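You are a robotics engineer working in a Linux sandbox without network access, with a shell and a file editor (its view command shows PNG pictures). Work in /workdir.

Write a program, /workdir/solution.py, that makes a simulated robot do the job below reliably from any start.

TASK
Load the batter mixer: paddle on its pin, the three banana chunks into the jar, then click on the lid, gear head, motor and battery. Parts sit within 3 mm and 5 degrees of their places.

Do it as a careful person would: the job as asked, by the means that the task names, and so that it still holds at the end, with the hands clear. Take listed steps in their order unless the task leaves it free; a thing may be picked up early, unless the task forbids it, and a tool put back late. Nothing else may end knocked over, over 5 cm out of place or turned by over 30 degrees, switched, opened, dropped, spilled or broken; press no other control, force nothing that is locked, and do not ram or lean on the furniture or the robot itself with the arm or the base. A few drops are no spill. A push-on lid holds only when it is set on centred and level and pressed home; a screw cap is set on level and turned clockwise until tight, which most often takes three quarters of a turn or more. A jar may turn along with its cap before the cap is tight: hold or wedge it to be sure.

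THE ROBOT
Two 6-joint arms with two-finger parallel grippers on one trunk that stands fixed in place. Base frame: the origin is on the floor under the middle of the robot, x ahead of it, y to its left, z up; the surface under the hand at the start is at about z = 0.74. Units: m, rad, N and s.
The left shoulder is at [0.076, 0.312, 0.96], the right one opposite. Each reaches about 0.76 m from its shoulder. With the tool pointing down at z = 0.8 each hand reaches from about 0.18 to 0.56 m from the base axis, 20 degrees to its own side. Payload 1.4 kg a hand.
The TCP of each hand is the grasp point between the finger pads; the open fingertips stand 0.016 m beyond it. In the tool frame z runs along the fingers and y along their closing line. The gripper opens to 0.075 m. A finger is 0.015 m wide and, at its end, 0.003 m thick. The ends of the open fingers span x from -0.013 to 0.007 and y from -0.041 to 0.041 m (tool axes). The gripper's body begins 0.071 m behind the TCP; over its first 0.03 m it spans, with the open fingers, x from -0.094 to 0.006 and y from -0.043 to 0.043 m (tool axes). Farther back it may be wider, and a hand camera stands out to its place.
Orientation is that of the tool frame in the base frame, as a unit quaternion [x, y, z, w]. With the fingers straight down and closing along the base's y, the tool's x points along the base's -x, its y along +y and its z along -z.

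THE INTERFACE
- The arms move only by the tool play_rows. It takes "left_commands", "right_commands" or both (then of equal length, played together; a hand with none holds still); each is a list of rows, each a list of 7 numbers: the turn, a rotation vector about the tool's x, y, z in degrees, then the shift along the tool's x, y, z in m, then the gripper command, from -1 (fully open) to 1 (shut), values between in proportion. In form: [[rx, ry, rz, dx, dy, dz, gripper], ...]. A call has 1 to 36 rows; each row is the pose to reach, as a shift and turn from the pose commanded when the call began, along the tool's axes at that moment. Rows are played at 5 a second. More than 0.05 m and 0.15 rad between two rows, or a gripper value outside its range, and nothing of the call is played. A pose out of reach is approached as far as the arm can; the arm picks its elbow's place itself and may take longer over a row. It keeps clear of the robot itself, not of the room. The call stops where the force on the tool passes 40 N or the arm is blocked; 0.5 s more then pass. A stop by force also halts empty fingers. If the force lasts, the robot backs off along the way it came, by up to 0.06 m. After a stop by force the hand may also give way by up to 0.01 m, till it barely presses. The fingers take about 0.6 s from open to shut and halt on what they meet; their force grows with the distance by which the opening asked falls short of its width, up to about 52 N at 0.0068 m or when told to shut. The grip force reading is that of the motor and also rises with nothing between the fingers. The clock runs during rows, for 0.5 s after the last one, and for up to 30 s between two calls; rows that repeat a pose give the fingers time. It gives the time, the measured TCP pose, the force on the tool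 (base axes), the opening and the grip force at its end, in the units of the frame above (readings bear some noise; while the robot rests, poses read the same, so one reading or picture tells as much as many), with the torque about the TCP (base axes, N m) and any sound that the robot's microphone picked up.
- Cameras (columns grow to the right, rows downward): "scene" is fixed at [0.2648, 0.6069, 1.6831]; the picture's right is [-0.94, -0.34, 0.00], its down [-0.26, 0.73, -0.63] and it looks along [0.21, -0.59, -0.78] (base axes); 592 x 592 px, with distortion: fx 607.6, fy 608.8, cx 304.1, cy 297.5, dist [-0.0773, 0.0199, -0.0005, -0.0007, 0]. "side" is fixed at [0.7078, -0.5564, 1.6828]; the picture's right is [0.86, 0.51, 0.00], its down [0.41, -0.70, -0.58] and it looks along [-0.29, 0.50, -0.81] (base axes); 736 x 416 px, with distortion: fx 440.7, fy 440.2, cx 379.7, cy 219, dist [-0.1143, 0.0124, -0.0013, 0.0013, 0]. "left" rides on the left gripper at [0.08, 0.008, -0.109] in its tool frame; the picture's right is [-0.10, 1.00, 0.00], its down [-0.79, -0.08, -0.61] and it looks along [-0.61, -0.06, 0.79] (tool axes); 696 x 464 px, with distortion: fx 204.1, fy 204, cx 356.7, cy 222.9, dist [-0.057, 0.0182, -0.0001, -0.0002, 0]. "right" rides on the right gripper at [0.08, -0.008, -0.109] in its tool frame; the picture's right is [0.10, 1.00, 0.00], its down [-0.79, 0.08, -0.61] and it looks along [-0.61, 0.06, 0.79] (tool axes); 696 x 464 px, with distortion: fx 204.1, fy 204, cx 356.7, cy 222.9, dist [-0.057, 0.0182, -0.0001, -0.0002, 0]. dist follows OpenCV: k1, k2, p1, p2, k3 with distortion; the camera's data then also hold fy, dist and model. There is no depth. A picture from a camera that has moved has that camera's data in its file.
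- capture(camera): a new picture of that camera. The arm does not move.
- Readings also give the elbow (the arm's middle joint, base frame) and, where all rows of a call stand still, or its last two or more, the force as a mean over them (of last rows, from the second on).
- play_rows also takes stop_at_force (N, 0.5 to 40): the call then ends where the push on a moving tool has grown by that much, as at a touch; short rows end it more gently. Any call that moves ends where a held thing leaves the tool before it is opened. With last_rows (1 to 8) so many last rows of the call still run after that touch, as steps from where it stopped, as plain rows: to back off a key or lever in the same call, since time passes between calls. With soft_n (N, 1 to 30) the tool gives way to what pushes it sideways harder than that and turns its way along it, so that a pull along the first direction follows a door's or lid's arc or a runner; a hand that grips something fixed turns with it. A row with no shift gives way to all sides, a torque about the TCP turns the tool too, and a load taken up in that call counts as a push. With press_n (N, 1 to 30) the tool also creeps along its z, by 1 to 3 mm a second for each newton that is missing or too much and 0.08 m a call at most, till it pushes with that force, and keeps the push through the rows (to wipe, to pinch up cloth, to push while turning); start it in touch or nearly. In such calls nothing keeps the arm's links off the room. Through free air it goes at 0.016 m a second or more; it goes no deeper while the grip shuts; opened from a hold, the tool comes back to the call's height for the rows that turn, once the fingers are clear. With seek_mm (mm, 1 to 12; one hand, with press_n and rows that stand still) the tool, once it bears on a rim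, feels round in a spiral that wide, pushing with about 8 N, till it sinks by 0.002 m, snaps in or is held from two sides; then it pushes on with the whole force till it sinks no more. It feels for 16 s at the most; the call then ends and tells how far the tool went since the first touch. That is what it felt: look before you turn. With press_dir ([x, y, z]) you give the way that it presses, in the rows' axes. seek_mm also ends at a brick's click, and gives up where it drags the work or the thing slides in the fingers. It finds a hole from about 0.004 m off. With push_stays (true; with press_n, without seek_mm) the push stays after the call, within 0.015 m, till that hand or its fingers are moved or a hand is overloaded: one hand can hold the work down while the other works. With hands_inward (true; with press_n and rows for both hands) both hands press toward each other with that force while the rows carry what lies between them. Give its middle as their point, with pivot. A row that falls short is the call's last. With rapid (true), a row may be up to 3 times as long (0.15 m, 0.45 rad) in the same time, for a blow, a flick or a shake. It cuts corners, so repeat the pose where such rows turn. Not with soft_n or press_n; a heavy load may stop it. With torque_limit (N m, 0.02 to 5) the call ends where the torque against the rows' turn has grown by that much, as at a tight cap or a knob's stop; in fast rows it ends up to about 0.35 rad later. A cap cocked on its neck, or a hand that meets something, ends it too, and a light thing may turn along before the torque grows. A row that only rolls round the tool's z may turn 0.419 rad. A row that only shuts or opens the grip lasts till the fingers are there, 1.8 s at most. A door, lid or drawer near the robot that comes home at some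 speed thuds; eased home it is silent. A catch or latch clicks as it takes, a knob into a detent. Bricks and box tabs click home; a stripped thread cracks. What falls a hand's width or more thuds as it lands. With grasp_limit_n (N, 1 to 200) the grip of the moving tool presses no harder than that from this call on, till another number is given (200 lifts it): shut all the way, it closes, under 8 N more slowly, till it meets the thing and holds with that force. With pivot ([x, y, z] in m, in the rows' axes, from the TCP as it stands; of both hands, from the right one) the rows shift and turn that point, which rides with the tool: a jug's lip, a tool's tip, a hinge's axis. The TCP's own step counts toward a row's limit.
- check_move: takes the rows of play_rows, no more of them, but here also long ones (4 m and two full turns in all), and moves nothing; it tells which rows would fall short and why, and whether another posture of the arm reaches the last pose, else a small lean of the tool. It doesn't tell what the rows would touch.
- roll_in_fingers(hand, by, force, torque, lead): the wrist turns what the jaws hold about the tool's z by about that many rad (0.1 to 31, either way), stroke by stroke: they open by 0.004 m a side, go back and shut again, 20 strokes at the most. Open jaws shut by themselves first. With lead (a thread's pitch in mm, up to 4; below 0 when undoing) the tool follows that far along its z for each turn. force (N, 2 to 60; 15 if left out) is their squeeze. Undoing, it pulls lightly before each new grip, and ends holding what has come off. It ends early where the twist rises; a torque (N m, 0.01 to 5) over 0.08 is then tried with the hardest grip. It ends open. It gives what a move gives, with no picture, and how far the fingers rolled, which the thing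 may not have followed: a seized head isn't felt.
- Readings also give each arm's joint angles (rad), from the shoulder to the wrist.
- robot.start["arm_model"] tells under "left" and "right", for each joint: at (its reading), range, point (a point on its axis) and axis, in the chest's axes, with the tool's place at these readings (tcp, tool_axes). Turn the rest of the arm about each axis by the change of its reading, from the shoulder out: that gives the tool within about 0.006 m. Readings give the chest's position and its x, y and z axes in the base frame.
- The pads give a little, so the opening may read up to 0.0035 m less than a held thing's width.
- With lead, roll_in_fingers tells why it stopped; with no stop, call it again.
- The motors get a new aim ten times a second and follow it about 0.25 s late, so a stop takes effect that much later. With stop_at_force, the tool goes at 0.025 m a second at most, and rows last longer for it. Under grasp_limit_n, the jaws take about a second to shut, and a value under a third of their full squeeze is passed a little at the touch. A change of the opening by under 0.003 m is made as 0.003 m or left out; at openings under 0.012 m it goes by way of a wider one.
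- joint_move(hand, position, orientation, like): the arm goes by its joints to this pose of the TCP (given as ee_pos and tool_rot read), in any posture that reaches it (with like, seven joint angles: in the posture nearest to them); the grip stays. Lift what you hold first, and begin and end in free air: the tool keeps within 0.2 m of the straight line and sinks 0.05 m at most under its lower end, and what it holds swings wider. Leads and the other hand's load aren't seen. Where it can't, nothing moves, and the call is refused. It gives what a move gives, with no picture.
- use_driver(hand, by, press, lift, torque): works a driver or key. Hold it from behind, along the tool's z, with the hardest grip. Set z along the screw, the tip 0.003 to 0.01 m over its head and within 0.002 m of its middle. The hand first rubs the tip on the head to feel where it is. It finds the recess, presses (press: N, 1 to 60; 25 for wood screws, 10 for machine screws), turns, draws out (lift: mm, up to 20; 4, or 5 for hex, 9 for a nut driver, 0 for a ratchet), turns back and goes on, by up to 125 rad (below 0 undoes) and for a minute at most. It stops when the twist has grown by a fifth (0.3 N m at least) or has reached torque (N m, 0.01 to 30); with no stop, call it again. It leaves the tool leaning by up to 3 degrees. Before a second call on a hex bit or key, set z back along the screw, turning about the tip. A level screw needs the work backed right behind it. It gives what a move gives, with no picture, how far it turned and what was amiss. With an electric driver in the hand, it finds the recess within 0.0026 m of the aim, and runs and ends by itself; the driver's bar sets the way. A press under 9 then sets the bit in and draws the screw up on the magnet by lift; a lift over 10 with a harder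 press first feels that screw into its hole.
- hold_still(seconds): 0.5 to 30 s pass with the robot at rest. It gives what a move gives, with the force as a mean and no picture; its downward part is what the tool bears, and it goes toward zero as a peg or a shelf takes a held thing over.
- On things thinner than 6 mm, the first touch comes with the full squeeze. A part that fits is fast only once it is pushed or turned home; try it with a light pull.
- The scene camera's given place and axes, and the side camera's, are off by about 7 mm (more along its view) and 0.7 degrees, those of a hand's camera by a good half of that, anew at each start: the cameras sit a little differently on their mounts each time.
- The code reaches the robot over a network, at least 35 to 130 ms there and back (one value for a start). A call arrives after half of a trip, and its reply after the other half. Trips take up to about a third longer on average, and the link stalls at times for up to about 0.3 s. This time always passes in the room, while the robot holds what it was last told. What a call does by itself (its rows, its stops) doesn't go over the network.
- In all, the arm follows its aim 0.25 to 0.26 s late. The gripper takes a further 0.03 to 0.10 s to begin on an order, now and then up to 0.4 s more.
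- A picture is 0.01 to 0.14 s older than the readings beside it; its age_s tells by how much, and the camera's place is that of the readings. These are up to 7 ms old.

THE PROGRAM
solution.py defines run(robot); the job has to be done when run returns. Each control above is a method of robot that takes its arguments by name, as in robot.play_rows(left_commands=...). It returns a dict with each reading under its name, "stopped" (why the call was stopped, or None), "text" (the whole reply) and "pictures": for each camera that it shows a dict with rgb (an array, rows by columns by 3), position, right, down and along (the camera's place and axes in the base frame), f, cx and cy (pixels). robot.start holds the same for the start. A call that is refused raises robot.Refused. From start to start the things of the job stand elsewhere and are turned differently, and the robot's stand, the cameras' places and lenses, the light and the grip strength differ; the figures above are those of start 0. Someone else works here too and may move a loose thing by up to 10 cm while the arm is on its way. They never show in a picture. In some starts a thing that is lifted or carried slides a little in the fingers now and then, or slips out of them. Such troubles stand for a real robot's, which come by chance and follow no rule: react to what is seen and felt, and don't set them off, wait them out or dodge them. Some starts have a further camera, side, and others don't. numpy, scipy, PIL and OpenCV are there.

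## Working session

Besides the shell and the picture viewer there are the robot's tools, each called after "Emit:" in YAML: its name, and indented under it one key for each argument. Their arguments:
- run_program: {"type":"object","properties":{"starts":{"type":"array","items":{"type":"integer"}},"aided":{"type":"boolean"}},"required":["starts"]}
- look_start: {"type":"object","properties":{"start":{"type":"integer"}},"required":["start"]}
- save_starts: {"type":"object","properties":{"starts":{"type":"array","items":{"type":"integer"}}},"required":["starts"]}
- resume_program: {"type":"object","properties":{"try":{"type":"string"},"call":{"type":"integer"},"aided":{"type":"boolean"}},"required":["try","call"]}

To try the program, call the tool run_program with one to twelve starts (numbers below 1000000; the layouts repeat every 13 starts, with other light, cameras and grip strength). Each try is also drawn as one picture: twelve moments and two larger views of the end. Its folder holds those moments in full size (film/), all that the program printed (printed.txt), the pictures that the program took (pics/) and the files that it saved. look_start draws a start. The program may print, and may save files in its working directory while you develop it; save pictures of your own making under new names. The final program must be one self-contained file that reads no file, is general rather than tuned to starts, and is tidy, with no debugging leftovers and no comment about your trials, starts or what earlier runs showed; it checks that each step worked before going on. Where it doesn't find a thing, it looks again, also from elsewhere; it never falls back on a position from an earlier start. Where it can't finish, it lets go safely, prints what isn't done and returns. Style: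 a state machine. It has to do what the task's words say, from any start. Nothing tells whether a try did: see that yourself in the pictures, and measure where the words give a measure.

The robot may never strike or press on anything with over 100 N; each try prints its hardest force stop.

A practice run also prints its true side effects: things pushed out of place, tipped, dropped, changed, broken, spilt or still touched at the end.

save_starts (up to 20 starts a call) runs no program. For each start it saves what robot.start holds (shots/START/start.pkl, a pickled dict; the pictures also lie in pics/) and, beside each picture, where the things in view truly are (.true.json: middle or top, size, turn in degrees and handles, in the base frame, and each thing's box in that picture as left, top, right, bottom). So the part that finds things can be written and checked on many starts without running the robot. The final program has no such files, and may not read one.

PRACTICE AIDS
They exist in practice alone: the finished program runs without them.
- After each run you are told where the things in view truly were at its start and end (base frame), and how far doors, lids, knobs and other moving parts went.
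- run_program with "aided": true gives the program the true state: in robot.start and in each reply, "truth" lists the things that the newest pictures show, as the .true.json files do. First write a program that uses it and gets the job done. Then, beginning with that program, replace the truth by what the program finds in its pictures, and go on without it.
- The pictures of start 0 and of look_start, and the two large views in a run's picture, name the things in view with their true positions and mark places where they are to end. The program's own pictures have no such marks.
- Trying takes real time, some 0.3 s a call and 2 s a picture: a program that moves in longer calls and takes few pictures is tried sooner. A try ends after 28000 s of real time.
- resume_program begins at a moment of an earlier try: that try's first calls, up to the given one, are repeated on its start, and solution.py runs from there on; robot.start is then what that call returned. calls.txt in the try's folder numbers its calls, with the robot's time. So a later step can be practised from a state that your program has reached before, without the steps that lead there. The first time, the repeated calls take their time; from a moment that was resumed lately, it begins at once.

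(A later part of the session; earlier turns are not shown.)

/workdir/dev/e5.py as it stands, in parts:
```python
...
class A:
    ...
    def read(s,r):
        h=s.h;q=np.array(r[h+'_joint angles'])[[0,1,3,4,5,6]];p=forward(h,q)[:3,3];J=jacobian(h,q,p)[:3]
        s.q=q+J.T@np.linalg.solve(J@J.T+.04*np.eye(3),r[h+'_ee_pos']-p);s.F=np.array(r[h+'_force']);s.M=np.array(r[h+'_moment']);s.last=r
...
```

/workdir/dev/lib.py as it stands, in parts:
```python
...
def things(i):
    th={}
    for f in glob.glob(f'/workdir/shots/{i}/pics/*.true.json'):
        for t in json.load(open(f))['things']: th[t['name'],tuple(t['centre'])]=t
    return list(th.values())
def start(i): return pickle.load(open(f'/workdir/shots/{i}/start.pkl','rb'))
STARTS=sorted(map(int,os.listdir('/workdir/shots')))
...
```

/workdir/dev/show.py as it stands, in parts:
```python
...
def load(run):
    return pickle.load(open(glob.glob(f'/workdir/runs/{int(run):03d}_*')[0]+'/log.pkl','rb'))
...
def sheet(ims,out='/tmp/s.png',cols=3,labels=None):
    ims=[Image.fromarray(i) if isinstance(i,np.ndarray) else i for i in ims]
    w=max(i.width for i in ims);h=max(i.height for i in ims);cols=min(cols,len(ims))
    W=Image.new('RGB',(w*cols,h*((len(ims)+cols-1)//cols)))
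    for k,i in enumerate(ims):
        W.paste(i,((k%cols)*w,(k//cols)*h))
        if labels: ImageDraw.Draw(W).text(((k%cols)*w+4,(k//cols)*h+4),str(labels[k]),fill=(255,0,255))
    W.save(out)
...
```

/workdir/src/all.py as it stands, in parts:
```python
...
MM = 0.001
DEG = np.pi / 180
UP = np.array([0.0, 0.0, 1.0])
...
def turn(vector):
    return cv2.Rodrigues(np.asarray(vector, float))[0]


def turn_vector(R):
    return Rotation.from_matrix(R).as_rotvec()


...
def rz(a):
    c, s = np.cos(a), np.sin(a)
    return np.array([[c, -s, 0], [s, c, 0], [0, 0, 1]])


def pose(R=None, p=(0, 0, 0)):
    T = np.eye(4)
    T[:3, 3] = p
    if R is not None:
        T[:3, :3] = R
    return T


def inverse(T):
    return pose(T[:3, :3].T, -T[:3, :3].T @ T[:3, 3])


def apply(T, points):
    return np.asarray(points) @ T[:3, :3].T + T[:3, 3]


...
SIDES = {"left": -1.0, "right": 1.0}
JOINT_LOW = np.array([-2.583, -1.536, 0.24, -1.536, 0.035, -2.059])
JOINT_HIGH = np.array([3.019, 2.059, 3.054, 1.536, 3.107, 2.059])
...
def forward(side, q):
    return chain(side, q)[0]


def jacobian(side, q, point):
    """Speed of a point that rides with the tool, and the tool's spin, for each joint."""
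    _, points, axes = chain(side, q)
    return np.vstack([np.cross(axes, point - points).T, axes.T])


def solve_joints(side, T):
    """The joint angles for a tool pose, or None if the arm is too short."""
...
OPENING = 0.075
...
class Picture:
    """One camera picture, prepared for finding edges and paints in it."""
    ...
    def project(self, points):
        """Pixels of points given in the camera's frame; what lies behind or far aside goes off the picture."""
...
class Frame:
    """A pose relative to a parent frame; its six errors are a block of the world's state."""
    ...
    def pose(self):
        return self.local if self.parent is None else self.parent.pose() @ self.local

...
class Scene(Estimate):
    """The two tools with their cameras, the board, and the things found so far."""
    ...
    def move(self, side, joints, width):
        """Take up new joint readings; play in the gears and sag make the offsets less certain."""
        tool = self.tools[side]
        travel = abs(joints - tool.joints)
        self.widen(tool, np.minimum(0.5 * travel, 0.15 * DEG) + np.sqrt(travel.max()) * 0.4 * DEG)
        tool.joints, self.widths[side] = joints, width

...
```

View /tmp/s.png

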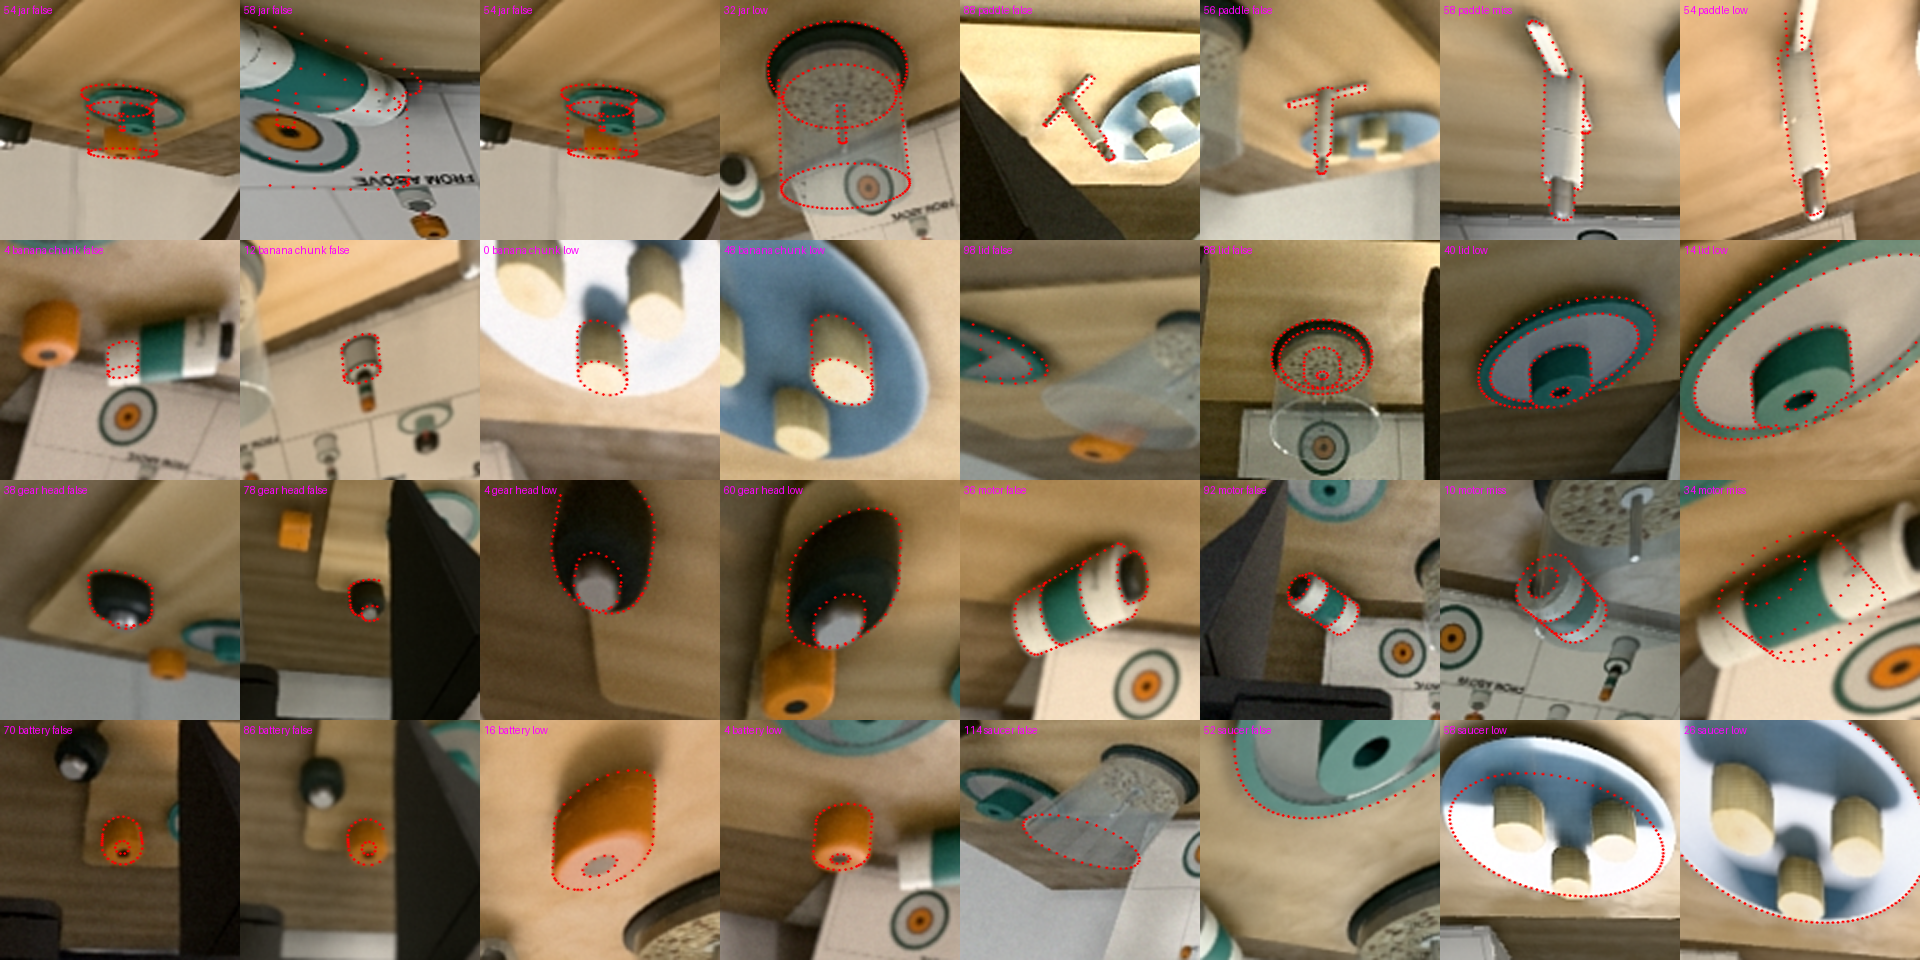

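```bash
cd /workdir/dev; export OMP_NUM_THREADS=1 OPENBLAS_NUM_THREADS=1; cat >> lib.py <<'E'
def layout(L):
    th={}
    for i in STARTS:
        if i%13==L:
            for t in things(i): th.setdefault((t['name'],tuple(np.round(np.array(t['centre'][:2])/.03)) if 'chunk' in t['name'] else 0),(i,t))
    return th
E
cat > c4.py <<'E'
from lib import *
ims=[]
for i in STARTS:
    b=[t for t in things(i) if 'board' in t['name']]
    if i<13 or i%13 in(0,4): print(i,i%13,[(t['centre'],t['yaw']) for t in b],[t['centre'] for t in things(i) if 'jar' in t['name']])
for L in range(13):
  for i in STARTS:
    b=[t for t in things(i) if 'board' in t['name']]
    if i%13!=L or not b: continue
    s=start(i);p=s['pictures']['scene'];C=pose(np.column_stack([p['right'],p['down'],p['along']]),p['position']);P=Picture(p,Frame(None,C))
    b=b[0];B=pose(rz((b['yaw']+90)*DEG),(*b['centre'][:2],.74))
    im=np.ascontiguousarray(p['rgb']).copy()
    for x,z,c in((.12,0,(255,0,0)),(.17,0,(0,255,0)),(.22,0,(0,0,255)),(-.2,0,(255,0,255)),(-.3,0,(255,255,0))):
        u=P.project(apply(inverse(C)@B,[(x,y,z) for y in np.linspace(-.43,.43,20)]))
        cv2.polylines(im,[np.round(u).astype(np.int32)],False,c,1)
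    ims.append(cv2.resize(im,(400,400),interpolation=cv2.INTER_AREA));break
sheet(ims,cols=5)
E
python3 c4.py
```

```text
0 0 [([0.561, 0.007, 0.762], -90.0)] [[0.564, 0.035, 0.804]]
1 1 [] [[0.54, 0.006, 0.804]]
2 2 [] [[0.567, -0.097, 0.804]]
3 3 [] [[0.505, 0.12, 0.804]]
4 4 [([0.518, 0.002, 0.762], -90.0)] [[0.566, -0.007, 0.804]]
5 5 [] [[0.52, 0.028, 0.804]]
6 6 [([0.57, 0.05, 0.762], -90.0)] [[0.528, 0.062, 0.804]]
7 7 [] [[0.546, 0.055, 0.804]]
8 8 [] [[0.497, -0.138, 0.804]]
9 9 [([0.51, -0.053, 0.762], -91.0)] [[0.506, -0.036, 0.804]]
10 10 [] [[0.557, 0.056, 0.804]]
11 11 [([0.522, -0.08, 0.762], -87.0)] [[0.582, -0.118, 0.804]]
12 12 [([0.511, 0.054, 0.762], -91.0)] [[0.54, 0.091, 0.804]]
13 0 [] [[0.564, 0.035, 0.804]]
17 4 [([0.518, 0.002, 0.762], -90.0)] [[0.566, -0.007, 0.804]]
26 0 [] [[0.564, 0.035, 0.804]]
```

View /tmp/s.png

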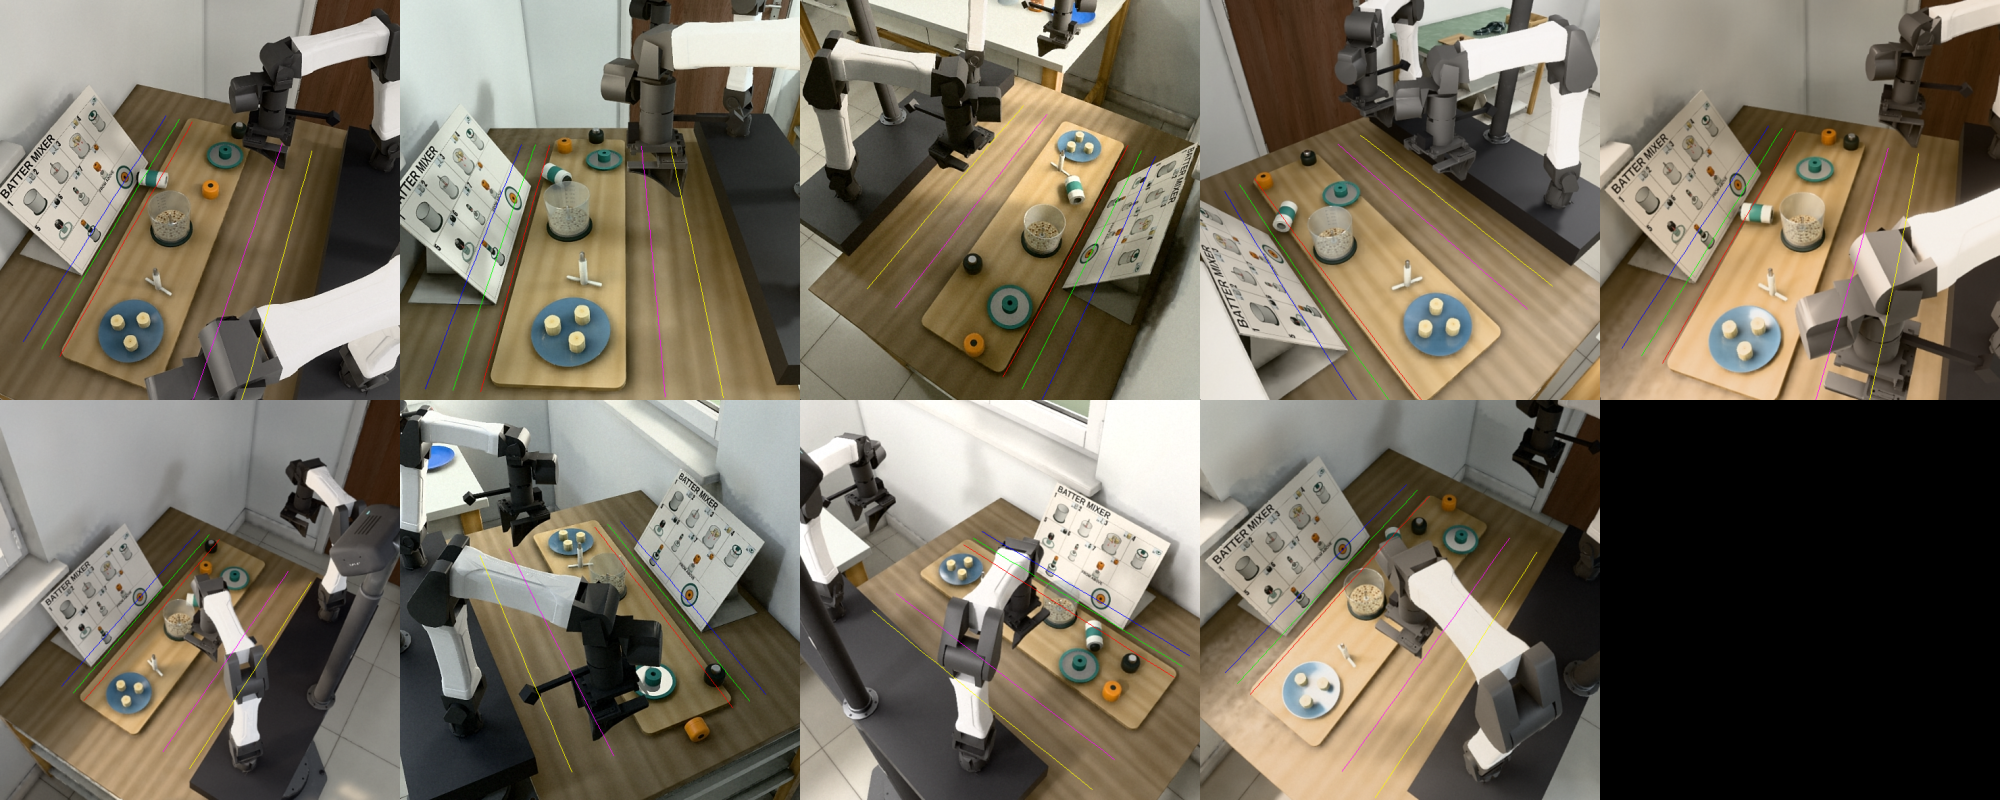

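```bash
cd /workdir; cat > src/p4_motion.py <<'E'


# ---------------------------------------------------------------- moving the soft arms

STIFFNESS = np.array([80, 80, 80, 10, 10, 10.0])
FLEX = 0.0007
STEP_SHIFT, STEP_TURN, MOST_ROWS = 0.04, 0.13, 36


class Setback(Exception):
    """A step did not go as it should have."""


def read_joints(reply, side):
    """Joint readings, refined with the more finely given position of the tool."""
    q = np.array(reply[side + "_joint angles"], float)[[0, 1, 3, 4, 5, 6]]
    place = forward(side, q)[:3, 3]
    J = jacobian(side, q, place)[:3]
    return q + J.T @ np.linalg.solve(J @ J.T + 0.04 * np.eye(3), np.array(reply[side + "_ee_pos"]) - place)


def steps_between(side, a, b):
    """How many rows the way from one set of joint angles to another takes."""
    change = inverse(forward(side, a)) @ forward(side, b)
    return max(np.linalg.norm(change[:3, 3]) / STEP_SHIFT, np.linalg.norm(turn_vector(change[:3, :3])) / STEP_TURN,
               abs(b - a).max() / STEP_TURN)


class Body:
    """The robot with its two arms, and the scene that its readings and pictures keep up to date."""

    def __init__(self, robot):
        self.robot = robot
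        self.scene = Scene({side: read_joints(robot.start, side) for side in SIDES})
        self.arms = {side: Arm(self, side) for side in SIDES}
        self.clicks = 0

    def call(self, control, **arguments):
        try:
            reply = getattr(self.robot, control)(**arguments)
        except self.robot.Refused as refusal:
            raise Setback(f"{control} was refused: {refusal}")
        for side in SIDES:
            self.scene.move(side, read_joints(reply, side), reply[side + "_grip_width"])
        self.clicks += "click" in reply["text"].lower()
        return reply

    def picture(self, side):
        return Picture(self.robot.capture(camera=side)["pictures"][side], self.scene.cameras[side])


class Arm:
    """One arm. Goals are true joint angles; aims lead them by what friction and load take away."""

    def __init__(self, body, side):
        self.body, self.side, self.tool = body, side, body.scene.tools[side]
        self.aim, self.grip, self.weight = None, -1.0, 0.0
        self.friction = np.array([[0.4, 1.05, 0.9, 0.8, 0.5, 0.5], [0.4, 1.45, 1.0, 0.8, 0.5, 0.5]]) * DEG

    @property
    def joints(self):
        return self.tool.joints + self.tool.local

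    @property
    def width(self):
        return self.body.scene.widths[self.side]

    def pose(self):
        return self.tool.pose()

    def hold_here(self):
        """Make the commanded pose known by commanding the one that is read."""
        aim = self.tool.joints.copy()
        T = forward(self.side, aim)
        self.body.call("joint_move", hand=self.side, position=T[:3, 3].tolist(),
                       orientation=Rotation.from_matrix(T[:3, :3]).as_quat().tolist())
        self.aim = aim

    def play(self, aims, **options):
        if self.aim is None:
            self.hold_here()
        rows = [self.aim]
        for aim in np.clip(aims, JOINT_LOW + 0.01, JOINT_HIGH - 0.01):
            rows += list(np.linspace(rows[-1], aim, int(steps_between(self.side, rows[-1], aim)) + 2)[1:])
        for first in range(1, len(rows), MOST_ROWS):
            batch, start = rows[first:first + MOST_ROWS], inverse(forward(self.side, self.aim))
            changes = [start @ forward(self.side, aim) for aim in batch]
            commands = [[*(turn_vector(T[:3, :3]) / DEG).tolist(), *T[:3, 3].tolist(), self.grip] for T in changes]
            reply = self.body.call("play_rows", **{self.side + "_commands": commands}, **options)
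            self.aim = None if reply["stopped"] else batch[-1]
            if reply["stopped"]:
                raise Setback(f"the {self.side} arm stopped: {reply['stopped']}")

    def set_opening(self, width, **options):
        if self.aim is None:
            self.hold_here()
        self.grip = float(np.clip(1 - 2 * width / OPENING, -1, 1))
        self.play([self.aim], **options)

    def bend(self, q, force, point=None):
        """How far the aims have to lead for the tool to exert a force."""
        point = forward(self.side, q)[:3, 3] if point is None else point
        return jacobian(self.side, q, point)[:3].T @ force / STIFFNESS

    def lead(self, direction):
        return np.where(direction > 0, self.friction[0], self.friction[1]) * direction

    def follow(self, path, pace=0.8):
        """Go through joint waypoints, easing in and out."""
        path = np.array([self.joints, *path])
        marks = np.cumsum([0] + [steps_between(self.side, a, b) + 1e-6 for a, b in zip(path[:-1], path[1:])])
        count = int(marks[-1] / pace) + 3
        speed = np.minimum(np.minimum(np.arange(count) + 1, count - np.arange(count)), 3)
        stations = np.cumsum(np.append(0, speed)) / speed.sum() * marks[-1]
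        points = np.column_stack([np.interp(stations, marks, column) for column in path.T])
        direction, aims = np.zeros(6), []
        for before, q in zip(points[:-1], points[1:]):
            direction = np.clip(direction + (q - before) / (0.25 * DEG), -1, 1)
            aims.append(q - self.tool.local + 0.9 * self.lead(direction) + self.bend(q, UP * self.weight))
        self.play(aims + aims[-1:])
        if not self.weight:
            lag = (self.aim - self.tool.joints) * direction
            for joint in np.flatnonzero(abs(path[-1] - path[-2]) > 2 * DEG):
                row = int(direction[joint] < 0)
                self.friction[row, joint] += 0.3 * (np.clip(lag[joint], 0.1 * DEG, 2.5 * DEG) - self.friction[row, joint])

    def settle(self, goal, point, tolerance):
        """Creep up on a goal: roughly with the sticky big joints, then finely with the wrist."""
        J = jacobian(self.side, goal, point) * np.array([1, 1, 1, 0.04, 0.04, 0.04])[:, None]
        level = J * np.array([1, 1, 0.1, 1, 1, 1])[:, None]
        slack = np.array([0.15, 0.15, 0.2]) * DEG * max(1, tolerance / (0.7 * MM))
        for _ in range(12):
            error = goal - self.joints
            miss, coarse = J @ error, abs(error[:3]) > slack
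            if not coarse.any() and np.linalg.norm(miss[:2]) < tolerance and np.linalg.norm(miss[3:]) < 1.5 * tolerance:
                return
            step = error * np.append(coarse, [1, 1, 1])
            step[3:] += np.linalg.lstsq(level[:, 3:], level @ (error - step), rcond=None)[0]
            step[3:] *= abs(step[3:]) > np.array([0.06, 0.06, 0.2]) * DEG
            self.nudge(step)

    def nudge(self, step):
        """Move some joints a little while friction holds the others."""
        rest = self.tool.joints + self.bend(self.joints, UP * self.weight)
        sign, size = np.sign(step), 0.8 * abs(step)
        push = np.maximum((self.aim - rest) * sign + np.maximum(size, 0.08 * DEG), 0.7 * abs(self.lead(sign)) + size)
        self.play([rest + np.where(sign != 0, sign * push, 0.7 * (self.aim - rest))])

    def line(self, T):
        """Joint waypoints along the straight way to a tool pose."""
        path = straight(self.side, self.pose(), T)
        if path is None:
            raise Setback(f"the {self.side} arm cannot reach along its way")
        return path

    def go(self, T, point=None, tolerance=None, pace=0.3):
        """Take the tool straight to a pose, and settle there if a tolerance is given."""
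        path = self.line(T)
        if tolerance is None or abs(path[-1] - self.joints).max() > 0.8 * DEG:
            self.follow(path, pace)
        if tolerance is not None:
            self.settle(path[-1], T[:3, 3] if point is None else point, tolerance)

    def push(self, q, force, point):
        """Bear on what stops the tool at some joint angles with a force, by leading the aims."""
        aim = q - self.tool.local + self.bend(q, force + UP * self.weight, point) * (1 + FLEX * STIFFNESS)
        aim[1] += self.friction[0, 1] * min(1, np.linalg.norm(force) / 2)
        self.play([(self.aim + aim) / 2, aim, aim])


def straight(side, start, end):
    """Joint waypoints between two tool poses, or None if one is out of reach."""
    shift, swing = end[:3, 3] - start[:3, 3], turn_vector(end[:3, :3] @ start[:3, :3].T)
    shares = np.linspace(0, 1, int(np.linalg.norm(shift) / 0.012) + 2)[1:]
    path = [solve_joints(side, pose(turn(swing * share) @ start[:3, :3], start[:3, 3] + shift * share)) for share in shares]
    return None if any(q is None or (q < JOINT_LOW).any() or (q > JOINT_HIGH).any() for q in path) else path
E
grep -n "click\|sound\|microphone" -i runs/00[3-9]*/printed.txt | head -5; python3 - <<'E'
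import pickle
s=pickle.load(open('/workdir/shots/0/start.pkl','rb'));print(s['text'][:1500])
E
```

```text
time: 0.0
left_ee_pos: [0.249, 0.4758, 1.0216]
left_tool_rot: [-0.005, 1.0, 0.006, -0.002]
left_force: [0.0, -0.1, -0.4]
left_moment: [0.0, 0.03, 0.02]
left_grip_width: 0.0751
left_grip_force: 0.1
left_joint angles: [-0.641, 0.084, 0.0, 1.573, 1.48, 1.581, -0.632]
left_elbow: [0.094, 0.3249, 1.2232]
right_ee_pos: [0.3132, -0.1112, 0.9901]
right_tool_rot: [-0.004, 1.0, 0.007, -0.001]
right_force: [-0.3, -0.2, -0.5]
right_moment: [-0.01, 0.0, 0.03]
right_grip_width: 0.0751
right_grip_force: 0.0
right_joint angles: [0.56, 0.305, 0.0, 1.433, 1.398, 1.557, 0.552]
right_elbow: [0.1438, -0.2471, 1.212]
chest position: [0.0001, -0.0, 0.9599]
chest axes: [[1.0, 0.0, 0.0], [0.0, 1.0, 0.0], [0.0, 0.0, 1.0]]
```

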